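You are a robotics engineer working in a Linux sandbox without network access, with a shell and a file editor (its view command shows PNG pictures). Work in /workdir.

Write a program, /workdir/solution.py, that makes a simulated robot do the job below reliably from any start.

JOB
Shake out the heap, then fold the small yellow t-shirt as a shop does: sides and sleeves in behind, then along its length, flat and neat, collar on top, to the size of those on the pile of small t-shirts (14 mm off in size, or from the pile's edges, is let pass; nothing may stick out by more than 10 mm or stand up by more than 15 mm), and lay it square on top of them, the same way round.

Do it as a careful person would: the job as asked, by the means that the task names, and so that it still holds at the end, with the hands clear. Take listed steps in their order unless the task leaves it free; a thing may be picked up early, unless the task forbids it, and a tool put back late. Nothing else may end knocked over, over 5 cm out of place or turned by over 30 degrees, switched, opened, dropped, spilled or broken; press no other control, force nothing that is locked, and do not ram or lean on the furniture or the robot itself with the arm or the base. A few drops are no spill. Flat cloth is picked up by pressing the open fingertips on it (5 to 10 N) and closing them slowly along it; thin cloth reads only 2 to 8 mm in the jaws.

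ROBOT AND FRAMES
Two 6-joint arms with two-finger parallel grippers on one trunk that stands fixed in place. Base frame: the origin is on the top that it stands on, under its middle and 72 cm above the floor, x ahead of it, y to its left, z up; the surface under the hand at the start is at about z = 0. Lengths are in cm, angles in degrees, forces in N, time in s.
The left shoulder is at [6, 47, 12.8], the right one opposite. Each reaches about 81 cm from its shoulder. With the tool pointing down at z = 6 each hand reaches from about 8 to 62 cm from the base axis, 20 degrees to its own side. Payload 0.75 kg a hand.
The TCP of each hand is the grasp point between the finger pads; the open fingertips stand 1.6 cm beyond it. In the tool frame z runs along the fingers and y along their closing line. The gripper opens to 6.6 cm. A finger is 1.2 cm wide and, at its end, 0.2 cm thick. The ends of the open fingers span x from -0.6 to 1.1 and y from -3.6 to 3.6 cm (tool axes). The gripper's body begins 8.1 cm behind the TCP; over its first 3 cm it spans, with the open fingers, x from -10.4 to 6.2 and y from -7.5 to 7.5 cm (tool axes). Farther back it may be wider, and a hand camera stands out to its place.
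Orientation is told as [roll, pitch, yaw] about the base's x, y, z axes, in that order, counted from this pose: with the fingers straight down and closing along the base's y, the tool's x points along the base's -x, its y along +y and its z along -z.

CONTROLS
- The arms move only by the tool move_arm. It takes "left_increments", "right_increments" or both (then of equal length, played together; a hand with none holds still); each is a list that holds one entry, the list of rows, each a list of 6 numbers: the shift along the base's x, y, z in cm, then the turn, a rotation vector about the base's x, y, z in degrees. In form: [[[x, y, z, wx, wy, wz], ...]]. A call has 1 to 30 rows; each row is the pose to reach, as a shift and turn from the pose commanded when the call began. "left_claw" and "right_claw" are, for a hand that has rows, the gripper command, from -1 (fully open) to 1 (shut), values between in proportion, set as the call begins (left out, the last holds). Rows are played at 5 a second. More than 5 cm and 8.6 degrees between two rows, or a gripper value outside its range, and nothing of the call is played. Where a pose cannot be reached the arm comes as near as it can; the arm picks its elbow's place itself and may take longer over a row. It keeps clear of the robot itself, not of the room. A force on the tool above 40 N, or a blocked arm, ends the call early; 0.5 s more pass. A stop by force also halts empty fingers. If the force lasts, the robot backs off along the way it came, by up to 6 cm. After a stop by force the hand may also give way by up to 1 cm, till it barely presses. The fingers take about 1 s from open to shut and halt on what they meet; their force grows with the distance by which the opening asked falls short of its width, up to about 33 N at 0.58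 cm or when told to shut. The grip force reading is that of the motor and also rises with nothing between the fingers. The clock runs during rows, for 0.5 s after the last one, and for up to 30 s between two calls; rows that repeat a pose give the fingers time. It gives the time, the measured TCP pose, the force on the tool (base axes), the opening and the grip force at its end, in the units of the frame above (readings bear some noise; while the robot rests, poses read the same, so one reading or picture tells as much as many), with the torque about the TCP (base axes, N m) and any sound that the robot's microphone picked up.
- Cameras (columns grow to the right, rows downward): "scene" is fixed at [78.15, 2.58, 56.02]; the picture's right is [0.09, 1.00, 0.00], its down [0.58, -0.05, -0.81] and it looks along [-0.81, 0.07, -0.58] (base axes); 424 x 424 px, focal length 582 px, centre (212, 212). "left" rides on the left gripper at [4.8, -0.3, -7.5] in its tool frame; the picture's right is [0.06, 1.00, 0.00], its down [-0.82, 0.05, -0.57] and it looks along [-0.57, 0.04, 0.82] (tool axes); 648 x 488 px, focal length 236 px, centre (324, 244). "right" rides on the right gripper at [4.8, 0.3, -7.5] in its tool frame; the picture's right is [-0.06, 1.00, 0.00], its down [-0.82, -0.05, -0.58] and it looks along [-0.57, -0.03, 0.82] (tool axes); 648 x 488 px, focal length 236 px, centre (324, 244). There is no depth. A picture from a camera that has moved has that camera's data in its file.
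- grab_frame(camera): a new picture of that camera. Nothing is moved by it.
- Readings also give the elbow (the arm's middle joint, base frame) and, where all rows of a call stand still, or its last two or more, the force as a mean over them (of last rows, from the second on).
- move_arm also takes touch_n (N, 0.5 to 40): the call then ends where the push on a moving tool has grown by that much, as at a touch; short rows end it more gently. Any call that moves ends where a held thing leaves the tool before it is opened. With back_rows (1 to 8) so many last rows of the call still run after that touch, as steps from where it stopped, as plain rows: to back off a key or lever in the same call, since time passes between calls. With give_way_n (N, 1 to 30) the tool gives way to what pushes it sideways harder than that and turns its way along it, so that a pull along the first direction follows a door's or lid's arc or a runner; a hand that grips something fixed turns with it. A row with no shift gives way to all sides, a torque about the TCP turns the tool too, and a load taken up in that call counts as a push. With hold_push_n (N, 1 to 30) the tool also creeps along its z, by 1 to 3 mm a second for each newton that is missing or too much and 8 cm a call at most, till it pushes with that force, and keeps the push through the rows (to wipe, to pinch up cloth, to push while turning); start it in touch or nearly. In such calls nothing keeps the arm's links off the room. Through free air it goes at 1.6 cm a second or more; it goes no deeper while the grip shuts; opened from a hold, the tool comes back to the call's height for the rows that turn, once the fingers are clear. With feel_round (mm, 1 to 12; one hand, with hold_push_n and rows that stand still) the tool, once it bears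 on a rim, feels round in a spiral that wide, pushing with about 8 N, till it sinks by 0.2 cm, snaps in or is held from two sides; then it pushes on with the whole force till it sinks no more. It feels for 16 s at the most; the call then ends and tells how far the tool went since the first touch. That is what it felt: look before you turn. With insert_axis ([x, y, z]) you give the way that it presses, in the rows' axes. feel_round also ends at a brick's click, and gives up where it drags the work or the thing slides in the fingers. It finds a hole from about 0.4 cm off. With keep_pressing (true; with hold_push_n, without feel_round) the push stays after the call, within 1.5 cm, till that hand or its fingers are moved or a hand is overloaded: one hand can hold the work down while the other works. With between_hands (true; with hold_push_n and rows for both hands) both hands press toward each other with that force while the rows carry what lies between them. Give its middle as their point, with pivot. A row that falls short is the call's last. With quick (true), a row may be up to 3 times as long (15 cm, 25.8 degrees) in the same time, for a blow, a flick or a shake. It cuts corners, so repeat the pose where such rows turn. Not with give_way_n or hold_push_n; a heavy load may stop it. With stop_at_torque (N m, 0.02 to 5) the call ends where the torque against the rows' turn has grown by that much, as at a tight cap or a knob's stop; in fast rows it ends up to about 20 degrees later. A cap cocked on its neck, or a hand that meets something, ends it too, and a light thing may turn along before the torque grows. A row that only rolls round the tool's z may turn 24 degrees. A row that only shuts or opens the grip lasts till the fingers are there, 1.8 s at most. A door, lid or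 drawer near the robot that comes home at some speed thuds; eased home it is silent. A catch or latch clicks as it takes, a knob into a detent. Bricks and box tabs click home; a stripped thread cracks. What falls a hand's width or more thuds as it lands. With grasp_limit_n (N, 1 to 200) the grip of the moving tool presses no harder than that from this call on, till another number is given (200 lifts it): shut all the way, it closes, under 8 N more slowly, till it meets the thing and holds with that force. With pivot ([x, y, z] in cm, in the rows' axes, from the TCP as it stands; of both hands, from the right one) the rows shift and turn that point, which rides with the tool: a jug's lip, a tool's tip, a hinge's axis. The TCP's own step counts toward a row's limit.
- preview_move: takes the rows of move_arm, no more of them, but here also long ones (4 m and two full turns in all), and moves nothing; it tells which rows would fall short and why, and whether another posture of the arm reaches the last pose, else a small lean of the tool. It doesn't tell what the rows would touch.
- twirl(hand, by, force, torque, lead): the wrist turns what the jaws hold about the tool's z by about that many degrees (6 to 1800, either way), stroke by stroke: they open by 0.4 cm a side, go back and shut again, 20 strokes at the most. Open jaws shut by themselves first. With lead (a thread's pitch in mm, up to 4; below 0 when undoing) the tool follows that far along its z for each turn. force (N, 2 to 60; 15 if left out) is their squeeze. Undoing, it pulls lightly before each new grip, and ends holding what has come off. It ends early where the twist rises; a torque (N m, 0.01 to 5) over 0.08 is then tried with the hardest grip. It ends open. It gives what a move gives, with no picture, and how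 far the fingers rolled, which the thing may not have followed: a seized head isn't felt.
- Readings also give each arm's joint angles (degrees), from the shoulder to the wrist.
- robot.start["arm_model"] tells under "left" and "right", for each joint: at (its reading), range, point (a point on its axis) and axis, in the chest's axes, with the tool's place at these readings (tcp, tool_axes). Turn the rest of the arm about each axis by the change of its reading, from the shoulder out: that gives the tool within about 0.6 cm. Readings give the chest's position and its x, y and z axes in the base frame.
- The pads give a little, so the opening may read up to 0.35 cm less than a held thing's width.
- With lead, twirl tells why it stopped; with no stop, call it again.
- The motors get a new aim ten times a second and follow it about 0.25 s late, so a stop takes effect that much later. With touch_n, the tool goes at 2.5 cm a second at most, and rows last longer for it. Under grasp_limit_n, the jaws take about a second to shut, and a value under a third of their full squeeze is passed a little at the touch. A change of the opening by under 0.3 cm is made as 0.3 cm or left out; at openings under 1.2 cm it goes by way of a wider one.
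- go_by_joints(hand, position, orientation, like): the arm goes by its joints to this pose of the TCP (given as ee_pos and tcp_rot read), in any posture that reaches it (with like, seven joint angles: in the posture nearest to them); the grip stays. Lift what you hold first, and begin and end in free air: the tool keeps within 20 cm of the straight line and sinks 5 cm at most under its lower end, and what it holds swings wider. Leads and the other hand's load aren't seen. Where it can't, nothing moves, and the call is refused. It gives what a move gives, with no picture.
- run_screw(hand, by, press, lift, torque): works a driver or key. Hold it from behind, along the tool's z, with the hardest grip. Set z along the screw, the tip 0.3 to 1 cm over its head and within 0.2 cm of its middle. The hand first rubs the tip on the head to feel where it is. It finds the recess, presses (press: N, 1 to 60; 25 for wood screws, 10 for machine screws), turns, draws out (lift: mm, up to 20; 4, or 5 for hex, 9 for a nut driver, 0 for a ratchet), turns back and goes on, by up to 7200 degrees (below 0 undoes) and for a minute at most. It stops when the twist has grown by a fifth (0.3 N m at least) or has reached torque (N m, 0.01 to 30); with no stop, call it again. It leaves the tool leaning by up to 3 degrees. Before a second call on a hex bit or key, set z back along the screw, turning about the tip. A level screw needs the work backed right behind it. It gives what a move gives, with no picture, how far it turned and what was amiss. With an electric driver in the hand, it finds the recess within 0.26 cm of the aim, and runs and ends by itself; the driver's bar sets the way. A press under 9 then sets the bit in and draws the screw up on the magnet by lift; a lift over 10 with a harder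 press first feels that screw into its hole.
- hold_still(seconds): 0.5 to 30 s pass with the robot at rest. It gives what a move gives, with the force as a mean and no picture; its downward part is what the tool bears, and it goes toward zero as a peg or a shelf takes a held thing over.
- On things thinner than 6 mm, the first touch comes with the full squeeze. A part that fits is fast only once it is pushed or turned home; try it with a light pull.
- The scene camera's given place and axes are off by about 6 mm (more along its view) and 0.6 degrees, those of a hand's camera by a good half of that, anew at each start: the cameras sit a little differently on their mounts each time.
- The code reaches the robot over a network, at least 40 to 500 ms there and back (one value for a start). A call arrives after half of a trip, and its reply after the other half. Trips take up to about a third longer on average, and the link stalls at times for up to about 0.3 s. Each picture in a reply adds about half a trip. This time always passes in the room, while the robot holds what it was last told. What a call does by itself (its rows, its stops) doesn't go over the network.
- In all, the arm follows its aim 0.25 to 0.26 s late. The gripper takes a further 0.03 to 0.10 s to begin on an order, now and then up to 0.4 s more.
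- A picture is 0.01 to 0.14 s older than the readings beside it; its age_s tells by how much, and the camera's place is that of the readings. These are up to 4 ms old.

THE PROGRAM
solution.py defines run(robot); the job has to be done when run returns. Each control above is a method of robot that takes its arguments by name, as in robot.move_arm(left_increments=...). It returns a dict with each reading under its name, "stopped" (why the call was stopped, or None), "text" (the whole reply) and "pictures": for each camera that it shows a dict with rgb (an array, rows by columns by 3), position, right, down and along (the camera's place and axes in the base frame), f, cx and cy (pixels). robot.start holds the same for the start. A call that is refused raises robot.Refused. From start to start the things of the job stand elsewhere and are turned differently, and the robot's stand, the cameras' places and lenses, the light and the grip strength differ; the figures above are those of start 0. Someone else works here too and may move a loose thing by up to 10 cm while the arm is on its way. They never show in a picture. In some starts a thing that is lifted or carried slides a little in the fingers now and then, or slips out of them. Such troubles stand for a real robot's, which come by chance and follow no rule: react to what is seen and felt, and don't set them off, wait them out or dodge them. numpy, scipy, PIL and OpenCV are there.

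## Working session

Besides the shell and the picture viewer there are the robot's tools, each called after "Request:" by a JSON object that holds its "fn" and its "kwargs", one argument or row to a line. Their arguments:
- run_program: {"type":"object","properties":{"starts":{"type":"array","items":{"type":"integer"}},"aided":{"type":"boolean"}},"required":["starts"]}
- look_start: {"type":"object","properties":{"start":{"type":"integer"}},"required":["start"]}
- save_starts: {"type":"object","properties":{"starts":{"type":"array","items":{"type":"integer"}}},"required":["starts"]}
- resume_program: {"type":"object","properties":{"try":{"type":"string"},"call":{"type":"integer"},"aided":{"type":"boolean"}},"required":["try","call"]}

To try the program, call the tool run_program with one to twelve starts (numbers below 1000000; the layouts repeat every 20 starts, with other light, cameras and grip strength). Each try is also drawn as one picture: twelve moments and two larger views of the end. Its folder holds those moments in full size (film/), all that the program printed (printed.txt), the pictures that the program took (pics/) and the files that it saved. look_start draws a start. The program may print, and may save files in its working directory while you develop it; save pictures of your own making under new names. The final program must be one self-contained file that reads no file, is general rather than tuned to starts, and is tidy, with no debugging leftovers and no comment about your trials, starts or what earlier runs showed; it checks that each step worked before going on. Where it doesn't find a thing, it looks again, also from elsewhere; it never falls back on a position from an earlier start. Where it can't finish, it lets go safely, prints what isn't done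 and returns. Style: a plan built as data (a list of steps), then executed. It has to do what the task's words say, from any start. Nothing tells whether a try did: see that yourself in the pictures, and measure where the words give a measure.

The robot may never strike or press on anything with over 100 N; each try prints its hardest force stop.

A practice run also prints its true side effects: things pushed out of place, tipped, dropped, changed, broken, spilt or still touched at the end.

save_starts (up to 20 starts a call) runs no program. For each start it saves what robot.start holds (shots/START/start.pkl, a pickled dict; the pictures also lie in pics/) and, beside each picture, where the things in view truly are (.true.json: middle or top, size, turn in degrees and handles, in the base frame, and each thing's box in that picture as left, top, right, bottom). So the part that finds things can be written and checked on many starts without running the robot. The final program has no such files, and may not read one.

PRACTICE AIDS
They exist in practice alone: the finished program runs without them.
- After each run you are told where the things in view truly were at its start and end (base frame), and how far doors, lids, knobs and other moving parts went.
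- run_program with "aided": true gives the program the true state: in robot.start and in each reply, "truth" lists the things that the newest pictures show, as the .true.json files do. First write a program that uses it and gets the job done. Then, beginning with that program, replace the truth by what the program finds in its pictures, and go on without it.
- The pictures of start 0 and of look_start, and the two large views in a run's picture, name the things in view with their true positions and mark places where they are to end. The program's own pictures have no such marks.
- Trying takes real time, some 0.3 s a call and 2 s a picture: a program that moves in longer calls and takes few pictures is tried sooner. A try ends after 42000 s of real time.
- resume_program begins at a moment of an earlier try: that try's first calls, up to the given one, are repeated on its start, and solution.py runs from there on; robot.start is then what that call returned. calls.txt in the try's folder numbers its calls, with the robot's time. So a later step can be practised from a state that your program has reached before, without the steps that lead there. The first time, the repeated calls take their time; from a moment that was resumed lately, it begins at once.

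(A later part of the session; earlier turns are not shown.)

View /workdir/view/a.jpg

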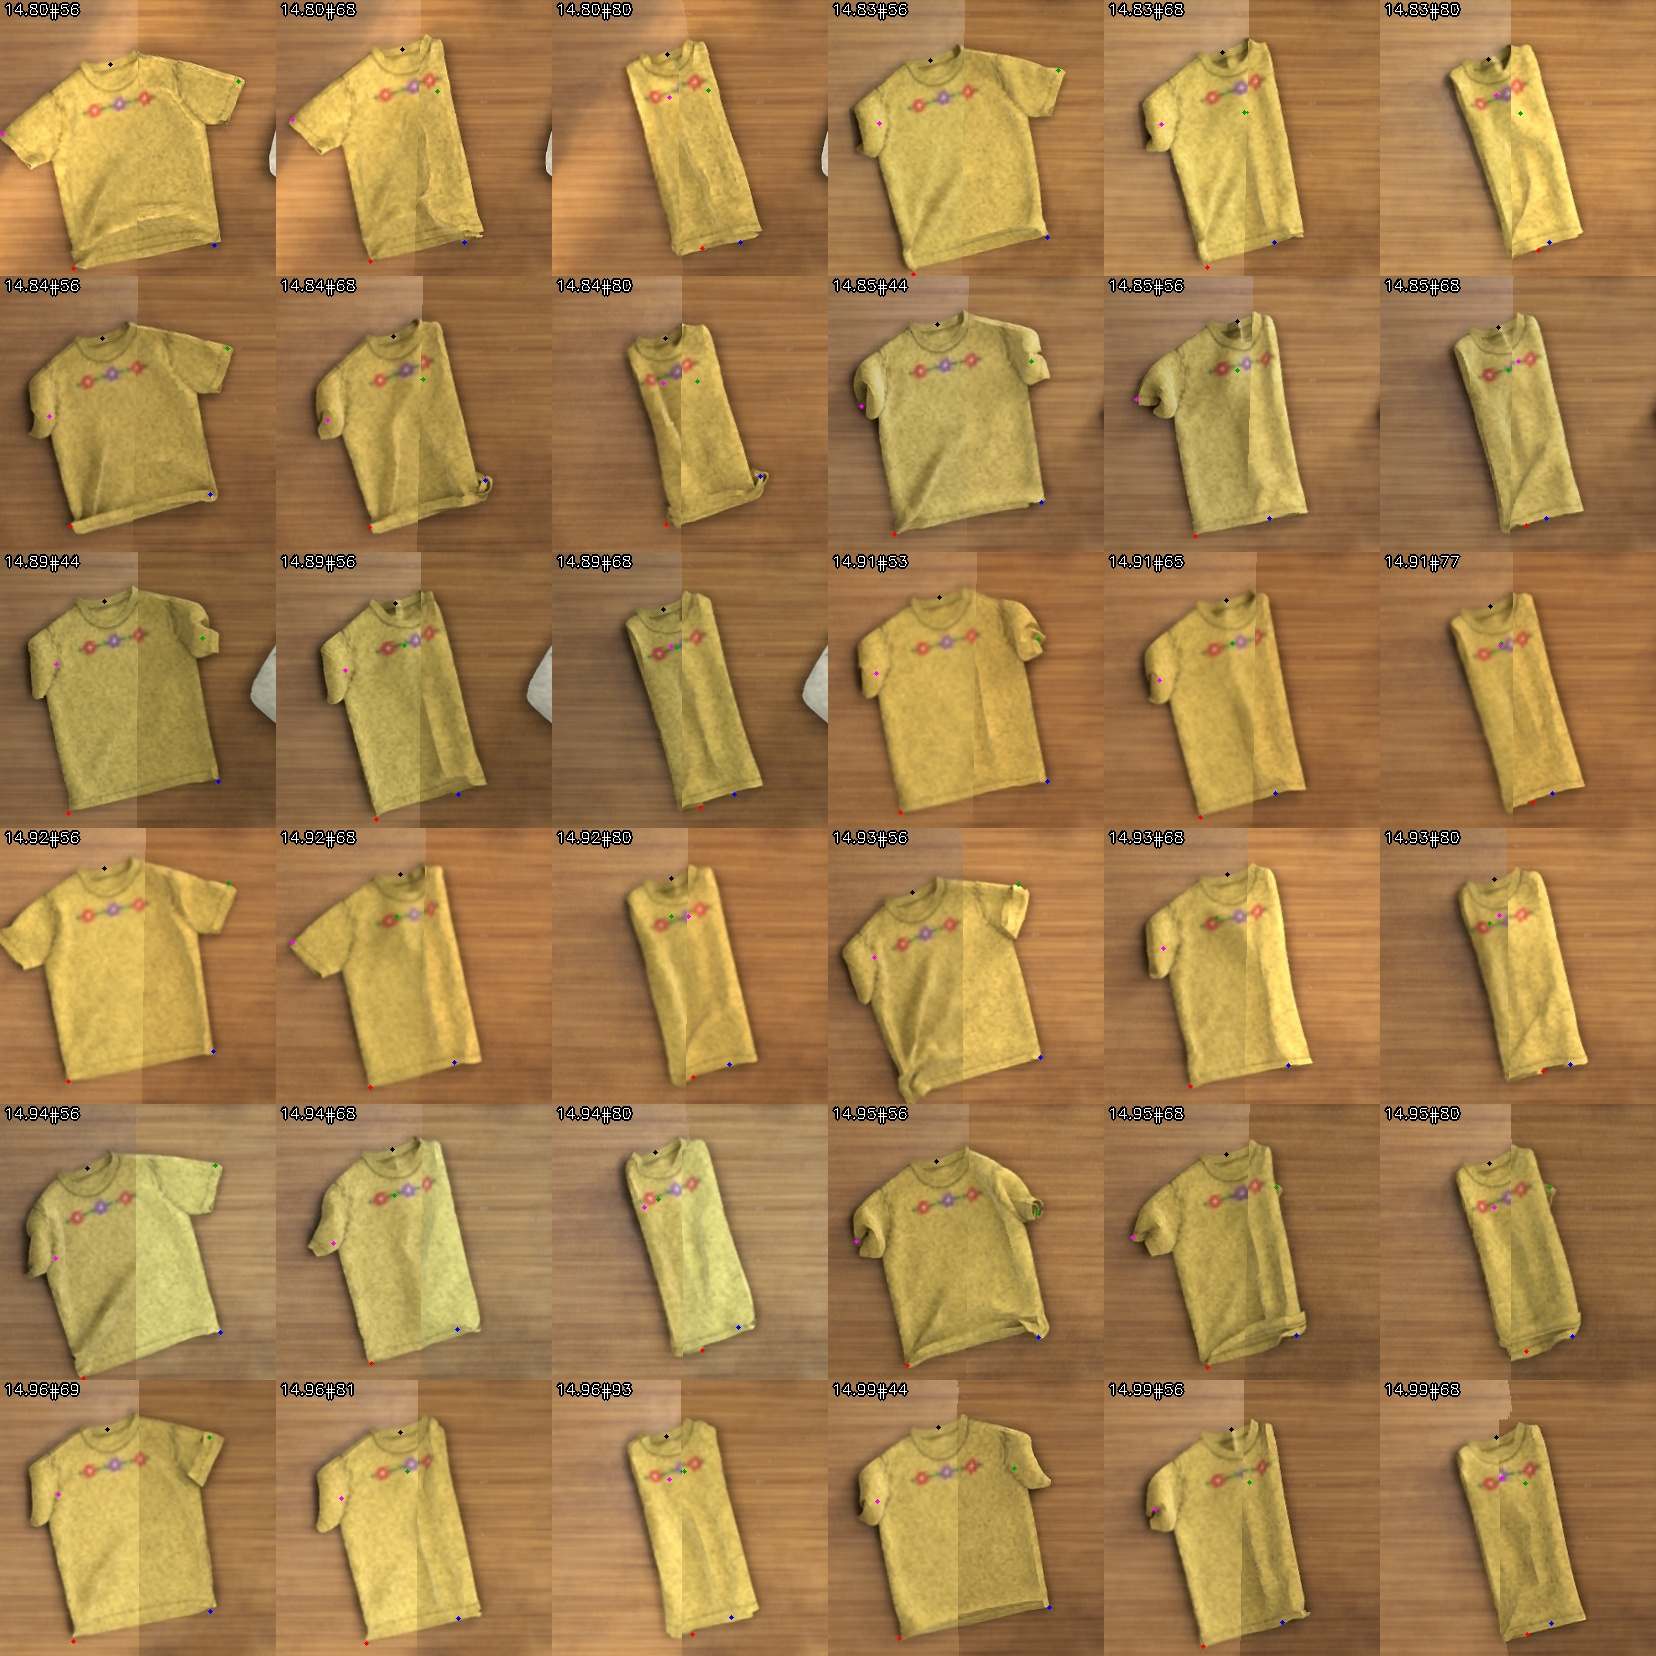

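```bash
cd /workdir; ls; wc -l src/*.py; cat build.sh; cat solution.py
```

```text
build.sh
dev
pics
runs
shots
solution.py
src
start0
view
  150 src/a_base.py
  198 src/b_see.py
   91 src/c_move.py
  201 src/d_cloth.py
  100 src/e_find.py
  250 src/f_hands.py
   76 src/g_push.py
  119 src/h_routes.py
  380 src/i_job.py
 1565 total
#!/bin/sh
cd /workdir; cat src/[a-z]_*.py > dev/core.py
import sys; sys.path.insert(0,'/workdir/dev')
import core, time, traceback, itertools
from rec import Rec, start_number
STARTS=[80,83,84,85,89,91,92,93,94,95,96,99]
D={-1:(6.9,6.2),1:(7.1,5.9)}; F={-1:(7.1,5.6),1:(7.3,5.3)}
V=list(itertools.product((2,7,12),(0.8,2.0),(D,F)))
def run(robot):
    R=Rec(robot,limit=70); n=start_number(); k=STARTS.index(n) if n in STARTS else n%12
    core.TUCK,core.LIFT_STRETCH,core.CREASES=V[k]; R.say('variant',V[k]); core.MOST_LAYINGS=1
    try: core.run(R)
    except TimeoutError: R.say('timeout')
    except Exception: R.say('crash',traceback.format_exc())
```

```bash
cd /workdir; cat src/a_base.py src/c_move.py
```

```text
import contextlib
import itertools
from typing import NamedTuple

import cv2
import numpy as np
from scipy.ndimage import (binary_fill_holes, distance_transform_edt, gaussian_filter1d, map_coordinates,
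                           maximum_filter1d, minimum_filter1d)
from scipy.optimize import least_squares
from scipy.spatial import cKDTree
from scipy.spatial.transform import Rotation

# ---------------------------------------------------------------- geometry

HANDS = ("left", "right")
SIDE = {"left": 1, "right": -1}
OTHER = {"left": "right", "right": "left"}
SHOULDER = {hand: np.array([6.0, 47.0 * SIDE[hand], 12.8]) for hand in HANDS}
UPPER_ARM, FOREARM, WRIST_TO_TIP, TCP_TO_TIP = 30.6, 30.0, 21.6, 1.6
FULL_GAP = 6.6
UP = np.array([0.0, 0.0, 1.0])


def norm(v):
    return np.sqrt(np.square(v).sum(-1))


def unit(v):
    return np.asarray(v, float) / np.maximum(norm(v), 1e-9)[..., None]


def dot(a, b):
    return (a * b).sum(-1)


def cross(a, b):
    return a[..., [1, 2, 0]] * b[..., [2, 0, 1]] - a[..., [2, 0, 1]] * b[..., [1, 2, 0]]


def at(point, z=0.0):
    """The point at height z over or under the given one."""
    return np.array([point[0], point[1], z], float)


def heading(degrees):
    return np.array([np.cos(np.radians(degrees)), np.sin(np.radians(degrees)), 0.0])


def azimuth(v):
    return np.degrees(np.arctan2(v[1], v[0]))


def wrap(degrees):
    return (degrees + 180) % 360 - 180


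def turn(vector):
    """Rotation matrix of a rotation vector in degrees."""
    return cv2.Rodrigues(np.radians(np.asarray(vector, float)))[0]


def turn_between(a, b):
    return Rotation.from_matrix(b @ a.T).as_rotvec(degrees=True)


def attitude(yaw, lean=0.0, toward=None):
    """The fingers turned by yaw, their tips leaning toward an azimuth (the yaw, if none is given)."""
    return turn(lean * heading((yaw if toward is None else toward) - 90)) @ turn(yaw * UP)


class Pose(NamedTuple):
    """The point between the fingertips, and the hand's turn from pointing straight down."""
    tip: np.ndarray
    rot: np.ndarray

    @property
    def tcp(self):
        return self.tip + TCP_TO_TIP * self.rot[:, 2]

    def shifted(self, by):
        return Pose(self.tip + by, self.rot)

    def toward(self, other, part):
        return Pose(self.tip + part * (other.tip - self.tip),
                    turn(part * turn_between(self.rot, other.rot)) @ self.rot)


def outward(hand, point):
    """Azimuth of a point as seen from the hand's shoulder."""
    return azimuth(at(point) - SHOULDER[hand])


def joint_lines(hand, pose):
    """A point on each of the six joint axes and its direction, from the shoulder out. Takes many poses at once."""
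    shoulder, along = SHOULDER[hand], -pose.rot[..., 2]
    wrist = pose.tip - WRIST_TO_TIP * along
    reach, span = unit(wrist - shoulder), np.clip(norm(wrist - shoulder), 5, UPPER_ARM + FOREARM - 0.01)[..., None]
    across = unit(cross(UP, reach))
    ahead = (UPPER_ARM ** 2 + span ** 2 - FOREARM ** 2) / (2 * span)
    elbow = shoulder + ahead * reach + np.sqrt(UPPER_ARM ** 2 - ahead ** 2) * cross(reach, across)
    forearm = unit(wrist - elbow)
    hinge = unit(cross(forearm, along))
    return [(shoulder, UP), (shoulder, across), (elbow, across), (wrist, forearm), (wrist, hinge), (wrist, along)]


def displaced(lines, offsets, point, rot):
    """Where a frame on the hand gets to when each joint is turned by its offset."""
    for (origin, axis), offset in zip(lines[::-1], offsets[::-1]):
        step = turn(axis * offset)
        point, rot = origin + step @ (point - origin), step @ rot
    return point, rot


# Balls (x, y, z, radius) round the fingers, their rail, the camera, the motor and the wrist, from the fingertips.
HAND_BALLS = np.array([[0, 0, 1.5, 1.5], [0, -2, 6.5, 2.6], [0, 2, 6.5, 2.6], [0, -5, 11.2, 3.4], [0, 5, 11.2, 3.4],
                       [-3, 0, 12, 4], [7, 0, 13, 4.6], [0, 0, 17, 4], [0, 0, 21.6, 4.5]])
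FOREARM_BALLS = np.linspace(0.2, 1, 5)[:, None]
RADII = np.r_[HAND_BALLS[:, 3], np.full(len(FOREARM_BALLS), 4.0)]


def arm_balls(hand, pose):
    """The middles of balls that cover the hand and the forearm."""
    (elbow, _), (wrist, _) = joint_lines(hand, pose)[2:4]
    return np.concatenate([pose.tip + HAND_BALLS[:, :3] @ pose.rot.swapaxes(-1, -2),
                           wrist[..., None, :] + FOREARM_BALLS * (elbow - wrist)[..., None, :]], -2)


def room_between(poses):
    a, b = (arm_balls(hand, poses[hand]) for hand in HANDS)
    return (norm(a[..., None, :] - b[..., None, :, :]) - RADII[:, None] - RADII).min((-1, -2))


def wrist_roll(hand, pose):
    hinge = joint_lines(hand, pose)[4][1]
    return np.degrees(np.arctan2(dot(hinge, pose.rot[..., 0]), dot(hinge, pose.rot[..., 1])))


def in_reach(hand, pose, spare=1.0):
    """Whether the arm gets there with its wrist bent and clear of the table, the post, the wall and itself."""
    _, (shoulder, across), (elbow, _), (wrist, forearm), (_, hinge), (_, along) = joint_lines(hand, pose)
    bend = np.degrees(np.arccos(np.clip(dot(forearm, along), -1, 1)))
    balls, body = arm_balls(hand, pose), slice(3, len(HAND_BALLS))
    own_arm = [at(shoulder, 4)] + [shoulder + part * (elbow - shoulder)[..., None, :] for part in np.arange(0, 1, 0.2)]
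    margins = [norm(wrist - shoulder) - 14, 59.8 - norm(wrist - shoulder), (elbow[..., 2] - 24) / 1.5,
               (bend - 12) / 6, (121 - bend) / 4, (dot(hinge, across) + 0.5) / 0.3,
               (dot(hinge, pose.rot[..., 1]) + 0.98) / 0.05, SHOULDER["left"][1] + 2.5 - elbow[..., 1],
               (balls[..., body, 2] - RADII[body]).min(-1),
               (norm(balls[..., :2]) - RADII - np.where(balls[..., 2] < 10, 4.0, 2.5)).min(-1),
               *((norm(balls[..., body, :] - spot) - RADII[body]).min(-1) - 5 for spot in own_arm)]
    return np.min(margins, 0) > spare
# ---------------------------------------------------------------- arms

SAG = 1.1  # A hand that has borne on something hangs lower by this much once it is free.


class Setback(Exception):
    """A step did not work out."""


class Spoilt(Setback):
    """The shirt does not lie as it should and has to be shaken out again."""


class Arms:
    """Moves the fingertips to true poses, making up for the errors that the cameras have shown."""

    def __init__(self, robot):
        self.robot, self.state = robot, robot.start
        self.errors = {name: 0 * spread for name, spread in SPREAD.items()}
        self.command = {hand: self.reading(hand) for hand in HANDS}
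        self.aim = dict(self.command)
        self.table_colours = {}

    def reading(self, hand):
        rot = Rotation.from_euler("xyz", self.state[hand + "_tcp_rot"], degrees=True).as_matrix()
        return Pose(np.array(self.state[hand + "_ee_pos"]) - TCP_TO_TIP * rot[:, 2], rot)

    def pose(self, hand):
        reading = self.reading(hand)
        return Pose(*displaced(joint_lines(hand, reading), self.errors[hand][:6], *reading))

    def gap(self, hand):
        return self.state[hand + "_finger_gap"]

    def look(self, camera, picture=None):
        picture = picture or self.robot.grab_frame(camera=camera)["pictures"][camera]
        hand = (self.reading(camera), self.gap(camera)) if camera in HANDS else ()
        view = View(camera, picture, *hand, table_colour=self.table_colours.get(camera))
        self.table_colours.setdefault(camera, view.table_colour)
        view.correct(self.errors[camera])
        return view

    def play(self, paths, gaps=None, **options):
        """Play one pose a row for each hand; gaps are the finger openings to set at the start."""
        count = max(map(len, paths.values()))
        for first in range(0, count, 30):
            call, ends = dict(options), {}
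            for hand, path in paths.items():
                poses = [path[min(row, len(path) - 1)] for row in range(first, min(first + 30, count))]
                told = [Pose(*displaced(joint_lines(hand, p), -self.errors[hand][:6], *p)) for p in poses]
                start = self.command[hand]
                call[hand + "_increments"] = [[np.r_[p.tcp - start.tcp, turn_between(start.rot, p.rot)].tolist()
                                               for p in told]]
                if gaps and hand in gaps:
                    call[hand + "_claw"] = float(1 - 2 * gaps[hand] / FULL_GAP)
                ends[hand] = told[-1], poses[-1]
            self.state = self.robot.move_arm(**call)
            arrived = not self.state["stopped"] and all(norm(self.reading(hand).tip - told.tip) < 4
                                                        for hand, (told, _) in ends.items())
            for hand in paths:
                self.command[hand], self.aim[hand] = ends[hand]
                if self.state["stopped"] or "hold_push_n" in options:
                    self.take_stock(hand, sag=SAG)
                elif not arrived or "out of reach" in self.state["text"]:
                    self.take_stock(hand)
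            if not arrived:
                return False
        return True

    def take_stock(self, *hands, sag=0.0):
        """Count the next move from where these hands have got to, which makes up for their trailing."""
        for hand in hands:
            self.command[hand] = self.reading(hand).shifted(-sag * UP)
            self.aim[hand] = self.pose(hand).shifted(-sag * UP)

    def move(self, *stations, gaps=None, step=4.5, rest=0, **options):
        """Go through stations ({hand: pose}) on straight lines, by step cm a row at the most."""
        quick = step > 4.5
        paths = {hand: [self.aim[hand]] for station in stations for hand in station}
        for station in stations:
            legs = {hand: (path[-1], station.get(hand, path[-1])) for hand, path in paths.items()}
            rows = max(max(norm(b.tip - a.tip) / step, norm(turn_between(a.rot, b.rot)) / (20 if quick else 7))
                       for a, b in legs.values())
            rows = max(1, int(np.ceil(rows)))
            for hand, (a, b) in legs.items():
                paths[hand] += [a.toward(b, (row + 1) / rows) for row in range(rows)]
        if quick:
            options["quick"] = True
        return self.play({hand: path[1:] + path[-1:] * rest for hand, path in paths.items()}, gaps, **options)
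```

```bash
cd /workdir; cat src/f_hands.py
```

```text
# ---------------------------------------------------------------- taking hold of cloth

# From here the two hands' cameras see the whole work area, and each is out of the other's way.
PARK = {hand: Pose(np.array([27, 4 + 24.5 * SIDE[hand], 40]), attitude(-90 * SIDE[hand], 15)) for hand in HANDS}
MIDDLE = np.array([30.0, 6.0, 0.0])  # Of the part of the table that both hands reach.
CAMERA_PLACE = np.array([-4.8, 0, 9.1])
LEANS = np.array(sorted(((a, b, 0) for a, b in itertools.product(range(-60, 61, 5), repeat=2) if np.hypot(a, b) < 63),
                        key=norm))
LEAN_TURNS = Rotation.from_rotvec(LEANS, degrees=True).as_matrix()
HOVER, PINCH_FORCE, EMPTY_GAP = 4.0, 8.0, 0.11


class Grip(NamedTuple):
    """Where to pinch, the azimuth of the closing line, by how much it may differ, and the opening."""
    point: np.ndarray
    line: float
    play: float = 30
    gap: float = 3.5
    keeps_lean: bool = False  # Pinched cloth turns with the fingers, so a hand that rights itself spreads it.


def corner_grip(corner):
    return Grip(corner.point + 1.3 * corner.inward, azimuth(corner.inward) + 90, 45)


def wish(tip, spin=0.0, lean=0.0, toward=0.0):
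    """A place for the fingertips, with the hand's turn from its stance: the yaw and lean in which it carries."""
    return Pose(tip, attitude(spin, lean, toward))


def strain(hand, stance, wishes):
    """By how many degrees, on average, the hand has to lean away from the wishes to reach them."""
    fits = [in_reach(hand, Pose(tip, LEAN_TURNS @ rot @ attitude(*stance))) for tip, rot in wishes]
    return np.where(fits, norm(LEANS), 180).min(1).mean()


def holds(hand, grip, wishes):
    """The ways in which a hand can make a grip and then follow the wishes, as (cost, stance, pose)."""
    spins = np.array([0] + [azimuth(rot[:, 0]) + outward(hand, grip.point) - outward(hand, tip) for tip, rot in wishes])
    for off, flip in itertools.product(np.arange(-grip.play, grip.play + 1, 15), (-90, 90)):
        yaw = grip.line + off + flip
        roll = abs(wrap(yaw - outward(hand, grip.point)) + spins).max()
        for lean in (0, 10, -10, 20, -20, 30, -28, 40):
            lowest_corner = attitude(yaw, lean) @ [np.interp(lean, [-10, 0, 10, 40], [0.6, 0, -0.6, -1.0]), 0, 0]
            pose, stance = Pose(at(grip.point) - lowest_corner, attitude(yaw, lean)), (yaw, lean * grip.keeps_lean)
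            if roll < 160 and in_reach(hand, pose) and in_reach(hand, pose.shifted(HOVER * UP), 0.5):
                cost = abs(off) / 30 + abs(lean) / 40 + (lean / 30) ** 2 + (roll / 125) ** 4
                yield cost + (strain(hand, stance, wishes) if grip.keeps_lean else 0), stance, pose


def above(pose):
    return pose.shifted(HOVER * UP + 5 * pose.rot[:, 2])


def eased(station, before=None):
    """The same places with the hands leaning just enough for reach and room, and no wrist unwound since before."""
    poses, fits = {**PARK, **station}, dict.fromkeys(HANDS, np.array([0]))
    for hand, (tip, rot) in station.items():
        leaning = Pose(tip, LEAN_TURNS @ rot)
        rolled = wrist_roll(hand, leaning) - wrist_roll(hand, (before or station)[hand])
        fits[hand] = np.flatnonzero(in_reach(hand, leaning) & (abs(rolled) < 170))
    for some in (slice(1), slice(30), slice(0, 150, 3), slice(0, None, 7)):
        pairs = dict(zip(HANDS, np.ix_(*(fits[hand][some] for hand in HANDS))))
        room = room_between({hand: Pose(tip, LEAN_TURNS[pairs[hand]] @ rot) for hand, (tip, rot) in poses.items()})
        if (room > 1).any():
            cost = np.where(room > 1, sum(norm(LEANS[pairs[hand]]) ** 2 for hand in HANDS), np.inf)
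            best = dict(zip(HANDS, np.unravel_index(cost.argmin(), cost.shape)))
            return {hand: Pose(tip, LEAN_TURNS[fits[hand][some][best[hand]]] @ rot) for hand, (tip, rot) in station.items()}
    raise Setback("a place is out of reach")


def passable(start, end):
    longest = max(norm(pose.tip - start[hand].tip) for hand, pose in end.items())
    steps = [{hand: start[hand].toward(pose, part) for hand, pose in end.items()}
             for part in np.linspace(0, 1, 4 + int(longest / 8))]
    return (all(room_between({**PARK, **step}) > 0 and all(in_reach(*item, 0) for item in step.items())
                for step in steps[1:-1])
            and all(abs(np.diff([wrist_roll(hand, step[hand]) for step in steps])).max() < 180 for hand in end))


def midway(hand, start, end):
    """The pose half way, with the wrist rolled the way round that its joint allows."""
    pose = start.toward(end, 0.5)
    roll = (wrist_roll(hand, start) + wrist_roll(hand, end)) / 2
    return Pose(pose.tip, pose.rot @ attitude(roll - wrist_roll(hand, pose)))


def way(start, end, halvings=3):
    """Stations that lead from start to end."""
    if passable(start, end):
        return [end]
    if not halvings:
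        raise Setback("the way is blocked")
    middle = eased({hand: midway(hand, start[hand], pose) for hand, pose in end.items()})
    return way(start, middle, halvings - 1) + way(middle, end, halvings - 1)


def route_poses(start, stances, wishes):
    stations = [start]
    for wished in wishes:
        end = eased({hand: Pose(tip, rot @ attitude(*stances[hand])) for hand, (tip, rot) in wished.items()}, stations[-1])
        stations += way(stations[-1], end)
    return stations[1:]


class Hold(NamedTuple):
    """For each hand its grip, its stance, and the pose in which it pinches."""
    grips: dict
    stances: dict
    poses: dict


def choose_hold(grips, route):
    """Which hand makes which grip, and how, so that the route (a function of {hand: grip}) can be gone after it."""
    options = []
    for order in itertools.permutations(HANDS, len(grips)):
        shares = dict(zip(order, grips))
        if wishes := route(shares):
            for choice in itertools.product(*(holds(hand, grip, [wished[hand] for wished in wishes])
                                              for hand, grip in shares.items())):
                cost = sum(cost - SIDE[hand] * pose.tip[1] / 20 for hand, (cost, _, pose) in zip(order, choice))
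                options.append((cost, shares, choice))
    tried = set()
    for _, shares, choice in sorted(options, key=lambda option: option[0]):
        stances, poses = ({hand: hold[k] for hand, hold in zip(shares, choice)} for k in (1, 2))
        if len(tried) < 40 and tuple(stances.items()) not in tried and room_between({**PARK, **poses}) > 1:
            tried.add(tuple(stances.items()))
            with contextlib.suppress(Setback):
                way(PARK, eased({hand: above(pose) for hand, pose in poses.items()}))
                last = route_poses(poses, stances, route(shares))[-1]
                way(PARK, eased({hand: above(pose) for hand, pose in last.items()}))
                return Hold(shares, stances, poses)
    raise Setback("the hands cannot get at the cloth there")


def viewpoints(target, slant, bearing, distance=30):
    """Poses of the right hand whose camera sees the target past the fingers, from that side; the easiest first."""
    sight = -np.cos(np.radians(slant)) * UP - np.sin(np.radians(slant)) * heading(bearing)
    poses = []
    for yaw in range(0, 360, 15):
        rot = attitude(yaw, slant, bearing + 180) @ attitude(0, -50)
        poses.append(Pose(target - distance * sight - rot @ CAMERA_PLACE, rot))
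    return sorted((pose for pose in poses if in_reach("right", pose, 2)),
                  key=lambda pose: -pose.rot[2, 2] - 0.2 * pose.rot[:, 0] @ heading(outward("right", pose.tip)))


def outline_shift(patch, closer, point):
    """By how much a closer look shows the outline round a point shifted, and how ill it fits even so."""
    apart = norm(patch.outline - at(point))
    near = patch.outline[apart < apart.min() + 4]
    near = near[on_map(shrunk(closer.seen, 3), near) > 0.5]
    if len(near) < 6:
        return np.zeros(3), 0.0
    shifts = np.array([(x, y, 0) for x, y in itertools.product(np.arange(-1.5, 1.51, 0.1), repeat=2)])
    misfits = np.minimum(abs(on_map(closer.depth, near + shifts[:, None])), 1.5).mean(1)
    best = np.argmin(misfits + 0.08 * norm(shifts))
    return shifts[best], misfits[best]


class Hands(Arms):
    """Pinches cloth, carries it along a route and lets go."""

    def __init__(self, robot):
        super().__init__(robot)
        self.stances, self.taken_at, self.station = {}, {}, {}

    def park(self):
        stations = [PARK]
        with contextlib.suppress(Setback):
            stations = way(self.aim, PARK)
        if any(norm(self.aim[hand].tip - PARK[hand].tip) > 2 for hand in HANDS):
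            self.move(*stations, step=10, rest=1, gaps=dict.fromkeys(HANDS, FULL_GAP))

    def survey(self, z=0.3):
        self.park()
        return Cloth([self.look(hand) for hand in HANDS], z)

    def look_from(self, target, slant, bearing):
        for pose in viewpoints(target, slant, bearing)[:8]:
            with contextlib.suppress(Setback):
                way(PARK, {"right": pose})
                self.go(*way(self.aim, {"right": pose}), step=10, rest=1, gaps={"right": FULL_GAP})
                break
        return self.look("right")

    def take(self, cloth, hold, floor=0.0, flat=True):
        """Makes the grips of a hold after a close look at each, and tries them with a short lift."""
        poses = {hand: pose.shifted(floor * UP) for hand, pose in hold.poses.items()}
        self.go(*way(self.aim, {**PARK, **eased({hand: above(pose) for hand, pose in poses.items()})}),
                {hand: pose.shifted((HOVER + cloth.z - floor) * UP) for hand, pose in poses.items()},
                step=10, rest=1, gaps={hand: grip.gap for hand, grip in hold.grips.items()})
        self.stances, self.taken_at, self.station = hold.stances, {}, hold.poses
        for hand, grip in hold.grips.items():
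            self.take_stock(hand)
            shift, misfit = outline_shift(cloth.patch, Cloth([self.look(hand)], cloth.z).patch, grip.point)
            self.robot.say("aim", hand, np.round(grip.point, 1), np.round(shift, 1), round(misfit, 2))  # DEV
            if misfit > (0.8 if flat else 1.4):
                raise Setback("the shirt is no longer where it was seen")
            if flat and misfit < 0.3:
                poses[hand] = poses[hand].shifted(shift)
        self.go(*({hand: pose.shifted(z * UP) for hand, pose in poses.items()} for z in (0.9, 0.1)), step=3)
        self.play({hand: [self.aim[hand]] * 3 for hand in poses}, dict.fromkeys(poses, 0), hold_push_n=PINCH_FORCE)
        self.check_hold()
        self.taken_at = {hand: self.pose(hand) for hand in poses}
        self.go({hand: self.aim[hand].shifted((SAG + 2.5) * UP) for hand in poses}, step=1.9, rest=1)
        self.check_hold()

    def go(self, *stations, **options):
        if not self.move(*stations, **options):
            raise Setback(self.state["stopped"] or "a hand did not get to its place")

    def check_hold(self):
        if any(self.gap(hand) < EMPTY_GAP for hand in self.stances):
            raise Setback("the cloth is not in the fingers")

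    def carry(self, wishes, **options):
        stations = route_poses(self.station, self.stances, wishes)
        self.station = stations[-1]
        self.go(*stations, **options)
        self.check_hold()

    def let_go(self, brush=None, gap=3.0):
        """Opens the fingers, brushes them along to the wished places to lay the pinched ends down, and draws back."""
        ends = {hand: self.aim[hand] for hand in self.stances}
        clear = {hand: pose.shifted(HOVER * UP) for hand, pose in ends.items()}
        with contextlib.suppress(Setback):
            ends = route_poses(self.station, self.stances, [brush])[-1] if brush else ends
            clear = eased({hand: above(pose) for hand, pose in ends.items()})
        paths = {hand: [self.aim[hand].toward(end, part) for part in (0.1, 0.4, 1)]
                 + [end.toward(clear[hand], part) for part in (0.25, 0.6, 1)] for hand, end in ends.items()}
        if paths:
            self.play(paths, dict.fromkeys(paths, gap), quick=True)
        self.stances = {}

    def put_down(self):
        """Brings what is still held down: where it was taken if that is near, else drawn out over the free table."""
        holding = [hand for hand in self.stances if hand in self.taken_at and self.gap(hand) > EMPTY_GAP]
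        carried = [self.aim[hand].tip - self.taken_at[hand].tip for hand in holding]
        if any(shift[2] > 26 or norm(at(shift)) > 15 for shift in carried):
            drawn = np.mean([SIDE[hand] for hand in holding]) * np.array([0, 9, 0])
            wishes = [{hand: wish(at(self.aim[hand].tip, max(self.aim[hand].tip[2], 24))) for hand in self.stances}]
            wishes += [{hand: wish(MIDDLE + shift + (0, 9 * SIDE[hand], 0)) for hand in self.stances}
                       for shift in ((-6, 0, 38) - drawn, (12, 0, 2) + drawn)]
            with contextlib.suppress(Setback):
                self.move(*route_poses(self.aim, self.stances, wishes))
        elif holding:
            self.move({hand: pose.shifted(UP) for hand, pose in self.taken_at.items()})
        self.let_go()
```

```bash
cd /workdir; cat src/h_routes.py src/g_push.py
```

```text
# ---------------------------------------------------------------- the routes of the hands

class Lay(NamedTuple):
    """How a hanging shirt is drawn out on the table: where the hands end, their course and how long their run is."""
    end: np.ndarray
    course: float
    run: float

    @property
    def line(self):
        """The azimuth from the right hand to the left one."""
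        return (self.course + 120) % 180 - 30


AWAY, SIDEWAYS, INWARD = Lay(at((46.5, 4.5)), 0, 30), Lay(at((27, -5.5)), -90, 21.5), Lay(at((14, 3)), 192, 35)
END_DROP, HEM_DROP, HEM_SPAN, WIDEST_SPAN = 28, 33, 23.5, 36
FOLDING_PLACE = Frame(at((47.05, 6.4)), 12.0)
# How far from the middle line the right (-1) and the left (1) side are creased, at the collar and at the hem.
# The creases run together, so that the lower half stays hidden behind the upper one.
CREASES = {-1: (6.9, 6.2), 1: (7.1, 5.9)}
SIDE_LIFTS = {-1: (13.3, 10.0), 1: (12.3, 9.0)}
LIFT_INSET, LIFT_GAP, LIFT_STRETCH, UPPER_HALF = 1.3, 6.5, 1.2, 18.5
TUCK, LAYING_LEAN = 7, 25  # The fingertips turn toward each other by TUCK, which keeps the hanging halves narrow.


class Hang:
    """A shirt that hangs from both hands by its drop."""

    def __init__(self, grips, drop, span=None):
        self.points, self.drop = {hand: grip.point for hand, grip in grips.items()}, drop
        apart = self.points["left"] - self.points["right"]
        self.line, self.span = 90 + wrap(azimuth(apart) - 90), span or min(norm(apart) - 2, WIDEST_SPAN)

    def held(self, middle, z, line, slack=0.0, lean=0.0, toward=0.0):
        return {hand: wish(at(middle + SIDE[hand] * (self.span - slack) / 2 * heading(line), z),
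                           line - self.line, lean, toward) for hand in HANDS}

    def lift(self, middle=MIDDLE, line=90):
        start, spin = np.mean(list(self.points.values()), 0), line - self.line
        return [{hand: wish(at(point + 0.2 * (middle - start), 7)) for hand, point in self.points.items()},
                self.held((start + middle) / 2, self.drop / 2 + 7, self.line + 0.3 * spin, 1),
                self.held(middle, self.drop + 3, self.line + 0.7 * spin), self.held(middle, self.drop + 5, line)]

    def lay(self, lay, lean=0.0, brush=0.0):
        """The last station is where the opened fingers brush to."""
        stations = ((lay.run, self.drop + 2.5, 0, 0), (lay.run - 0.5, min(self.drop, lay.run) - 0.5, 0, 0),
                    (6, 3.5, 0.5, 0.7), (0, 0.9, 1, 1), (-brush, 1.4, 1, 1))
        return [self.held(lay.end - back * heading(lay.course), z, lay.line, slack, part * lean, lay.course + 180)
                for back, z, slack, part in stations]


def showing_places(hang, stances, scene):
    """Where to hang the shirt so that the scene camera sees its lower end past the arms; the best first."""
    found = []
    for x, y, line in itertools.product((24, 30, 36, 42), (0, 6, 12), (70, 90, 110)):
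        with contextlib.suppress(Setback):
            poses = eased({hand: Pose(tip, rot @ attitude(*stances[hand]))
                           for hand, (tip, rot) in hang.held(at((x, y)), hang.drop + 5, line).items()})
            targets = np.array([(x, y, z) + side * heading(line) for z in (2, 22) for side in (-5, 5)])
            sight = np.linspace(targets, scene.place, 25).reshape(-1, 1, 3)
            clear = min((norm(sight - arm_balls(*item)) - RADII).min() for item in poses.items())
            inside = (scene.centre - abs(scene.pixels(targets) - scene.centre)).min()
            square = abs(unit(at(scene.place - (x, y, 0))) @ heading(line + 90))
            detour = norm(at((x, y)) - MIDDLE) / 40 + abs(line - 90) / 150
            found.append((min(clear, 4) / 4 + min(inside, 20) / 30 + 2 * min(square, 0.8) - detour, at((x, y)), line))
    return [place[1:] for place in sorted(found, key=lambda place: -place[0])]


def extent(patch, frame, axis, where, band=1.0):
    """The outline's least and greatest place across (axis 0) or down (axis 1), within a band of the other axis."""
    places = frame.place(patch.outline)
    within = places[abs(places[:, 1 - axis] - where) < band, axis]
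    if not len(within):
        raise Spoilt("the shirt is out of shape")
    return within.min(), within.max()


def crease(side, down):
    return np.interp(down, [0, HEM_MIDDLE[1]], CREASES[side])


def side_grips(patch, frame, side):
    """At both ends of the crease: on the shoulder and on the hem."""
    shoulder, hem = CREASES[side]
    top, bottom = extent(patch, frame, 1, side * shoulder, 0.6)[0], extent(patch, frame, 1, side * hem, 0.6)[1]
    return [Grip(frame.point((shoulder, top + 2.6), side), frame.up + 90, 15, 3.0),
            Grip(frame.point((hem, bottom - 1.0), side), frame.up + 45 * side, 15, 3.4)]


def side_route(grips, frame, goal, side):
    """Lifts the crease till side and sleeve hang from it, then carries it out over them to its place in the goal."""
    def wishes(grip):
        across, down = frame.place(grip.point)
        height = np.interp(down, [0, HEM_MIDDLE[1]], SIDE_LIFTS[side])
        for out, z, leaning, stretch, part in ((-2, 3, 0, 0.5, 0), *[(-height, height, 0.4, 0.9, 0)] * 2,
                                               (-6.8, 5.8, 0.8, 0.9, 0), (-4.5, 3.4, 1, 0.9, 0.15),
                                               (-1, 1.3, 1, 0.5, 1), (0, 1.9, 1, 0.5, 1)):
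            place = across + side * out, down + stretch * np.sign(down - HEM_MIDDLE[1] / 2)
            yield wish(at((1 - part) * frame.point(place) + part * goal.point(place), z),
                       part * wrap(goal.up - frame.up), 30 * leaning, frame.up - 90 * side)

    return [dict(zip(grips, station)) for station in zip(*map(wishes, grips.values()))]


def length_route(span, fold, pile):
    """Lifts the strip by its fold, sets both hanging ends on the pile's collar edge and draws the fold to the other."""
    def station(frame, down, z, lean=0.0, tuck=TUCK):
        return {hand: Pose(at(frame.point((span / 2, down), SIDE[hand]), z),
                           attitude(frame.up - fold.up, lean, frame.up) @ attitude(0, tuck, fold.up - 90 * SIDE[hand]))
                for hand in HANDS}

    ridge = LIFT_GAP / 2 - 0.7
    drop, end = UPPER_HALF - ridge, PILE_LENGTH / 2 - ridge
    return [station(fold, 0, 6, tuck=0), station(fold, 0, PILE_HEIGHT + drop + 1.5)] + [
        station(pile.frame, down, PILE_HEIGHT + z, part * LAYING_LEAN)
        for down, z, part in ((-8.6, drop + 1.5, 0), (-8.2, drop - 1.8, 0), (-3.2, drop - 5.8, 0.2), (end - 4.4, 4.2, 0.7),
                              (end, 1.4, 1), (end + ridge + 1.5, 2.3, 1))]


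# ---------------------------------------------------------------- sliding the pile

PUSH_HEIGHT, TURN_DRAG = 1.6, 27.0


class Push(NamedTuple):
    """Two fingertips slide the pile along an arc: where they meet it, and the azimuth in which they face it."""
    pile: Box
    goal: Box
    touch: np.ndarray
    facing: float
    risk: float

    def at_part(self, part):
        """The place of the touch, and the pile's turn, after so much of the way."""
        spin, chord = wrap(self.goal.up - self.pile.up), self.goal.centre - self.pile.centre
        stretch = part * np.sinc(part * spin / 360) / np.sinc(spin / 360)
        centre = self.pile.centre + stretch * turn((part - 1) * spin / 2 * UP) @ chord
        return centre + turn(part * spin * UP) @ (self.touch - self.pile.centre), part * spin


def plan_push(pile, goal):
    """The push along one arc to the goal. Its risk is under 1 where the fingers neither slip nor lose touch."""
    spin, chord = wrap(goal.up - pile.up), goal.centre - pile.centre
    course = azimuth(chord) - spin / 2
    quarter = round(wrap(course - pile.up) / 90)
    facing = pile.up + 90 * quarter
    depth, breadth = (pile.width, pile.length) if quarter % 2 else (pile.length, pile.width)
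    slant = np.radians(wrap(course - facing))
    lever = -TURN_DRAG * np.radians(spin) / max(norm(chord), 0.1) / np.cos(slant) - depth / 2 * np.tan(slant)
    along = np.clip(lever, 5 - breadth / 2, breadth / 2 - 5)
    risk = max(abs(slant) / 0.4, abs(lever - along) / 1.5, abs(spin) / max(norm(chord), 0.1) / 4)
    return Push(pile, goal, pile.centre - depth / 2 * heading(facing) + along * heading(facing + 90), facing, risk)


def push_poses(push):
    """A hand and its poses: high before the pile, low before it, along the arc, back from it and high again."""
    for lean, hand, flip in itertools.product((22, 15, 8), HANDS[::-1], (0, 180)):
        def pose(part, back, z):
            touch, spin = push.at_part(part)
            facing = push.facing + spin
            return Pose(at(touch - back * heading(facing), z), attitude(facing + flip, lean, facing))

        poses = [pose(0, 3.5, 13), pose(0, 3, 4), pose(0, 2.5, PUSH_HEIGHT),
                 *(pose(part, 0.6, PUSH_HEIGHT) for part in np.linspace(0, 1, 7)), pose(1, 3, 1.5), pose(1, 5, 13)]
        if all(in_reach(hand, p) for p in poses) and all(passable({hand: a}, {hand: b}) for a, b in zip(poses, poses[1:])):
            with contextlib.suppress(Setback):
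                way(PARK, {hand: poses[-1]})
                return hand, way(PARK, {hand: poses[0]}), [{hand: p} for p in poses[1:]]
    raise Setback("no hand can push the pile that way")


def out_of_hand(pile):
    """By how much the pile stands too far for the left hand, or too near to the trunk for the right one."""
    stretch = max(norm(at(pile.frame.point((4.5, down)) - SHOULDER["left"])) for down in (-9, 9.5))
    return max(stretch - 68.3, 2 * (21 - pile.frame.point((-5.8, 9.5))[0]))


def pushes_into_reach(pile, outline):
    """Pushes that bring the pile within reach of both hands and keep it off the outline, with their costs."""
    for x, y, spin in itertools.product(range(22, 40), range(-26, -10), range(-25, 46, 5)):
        goal = pile._replace(centre=at((x, y)), up=pile.up + spin)
        if out_of_hand(goal) < 0 and goal.beyond(outline).min() > 2.5:
            push = plan_push(pile, goal)
            yield (max(push.risk, 0.5) + norm(goal.centre - pile.centre) / 25 + abs(spin) / 100
                   + max(out_of_hand(goal), -3.5) / 3 + max(x - 31, 0) / 15), push


def pushes_toward(pile, home):
    """Pushes that end at or near the pile's own place, or else half way there, with their costs."""
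    for part, x, y, spin in itertools.product((1, 0.5), *[(-6, -4, -2, -1, 0, 1, 2, 4, 6)] * 2, range(-24, 25, 6)):
        push = plan_push(pile, pile._replace(centre=pile.centre + part * (home.centre - pile.centre) + (x, y, 0),
                                             up=pile.up + part * wrap(home.up - pile.up) + spin))
        yield 4 * max(push.risk, 0.7) + np.hypot(x, y) + abs(spin) / 6 - 10 * part, push
```

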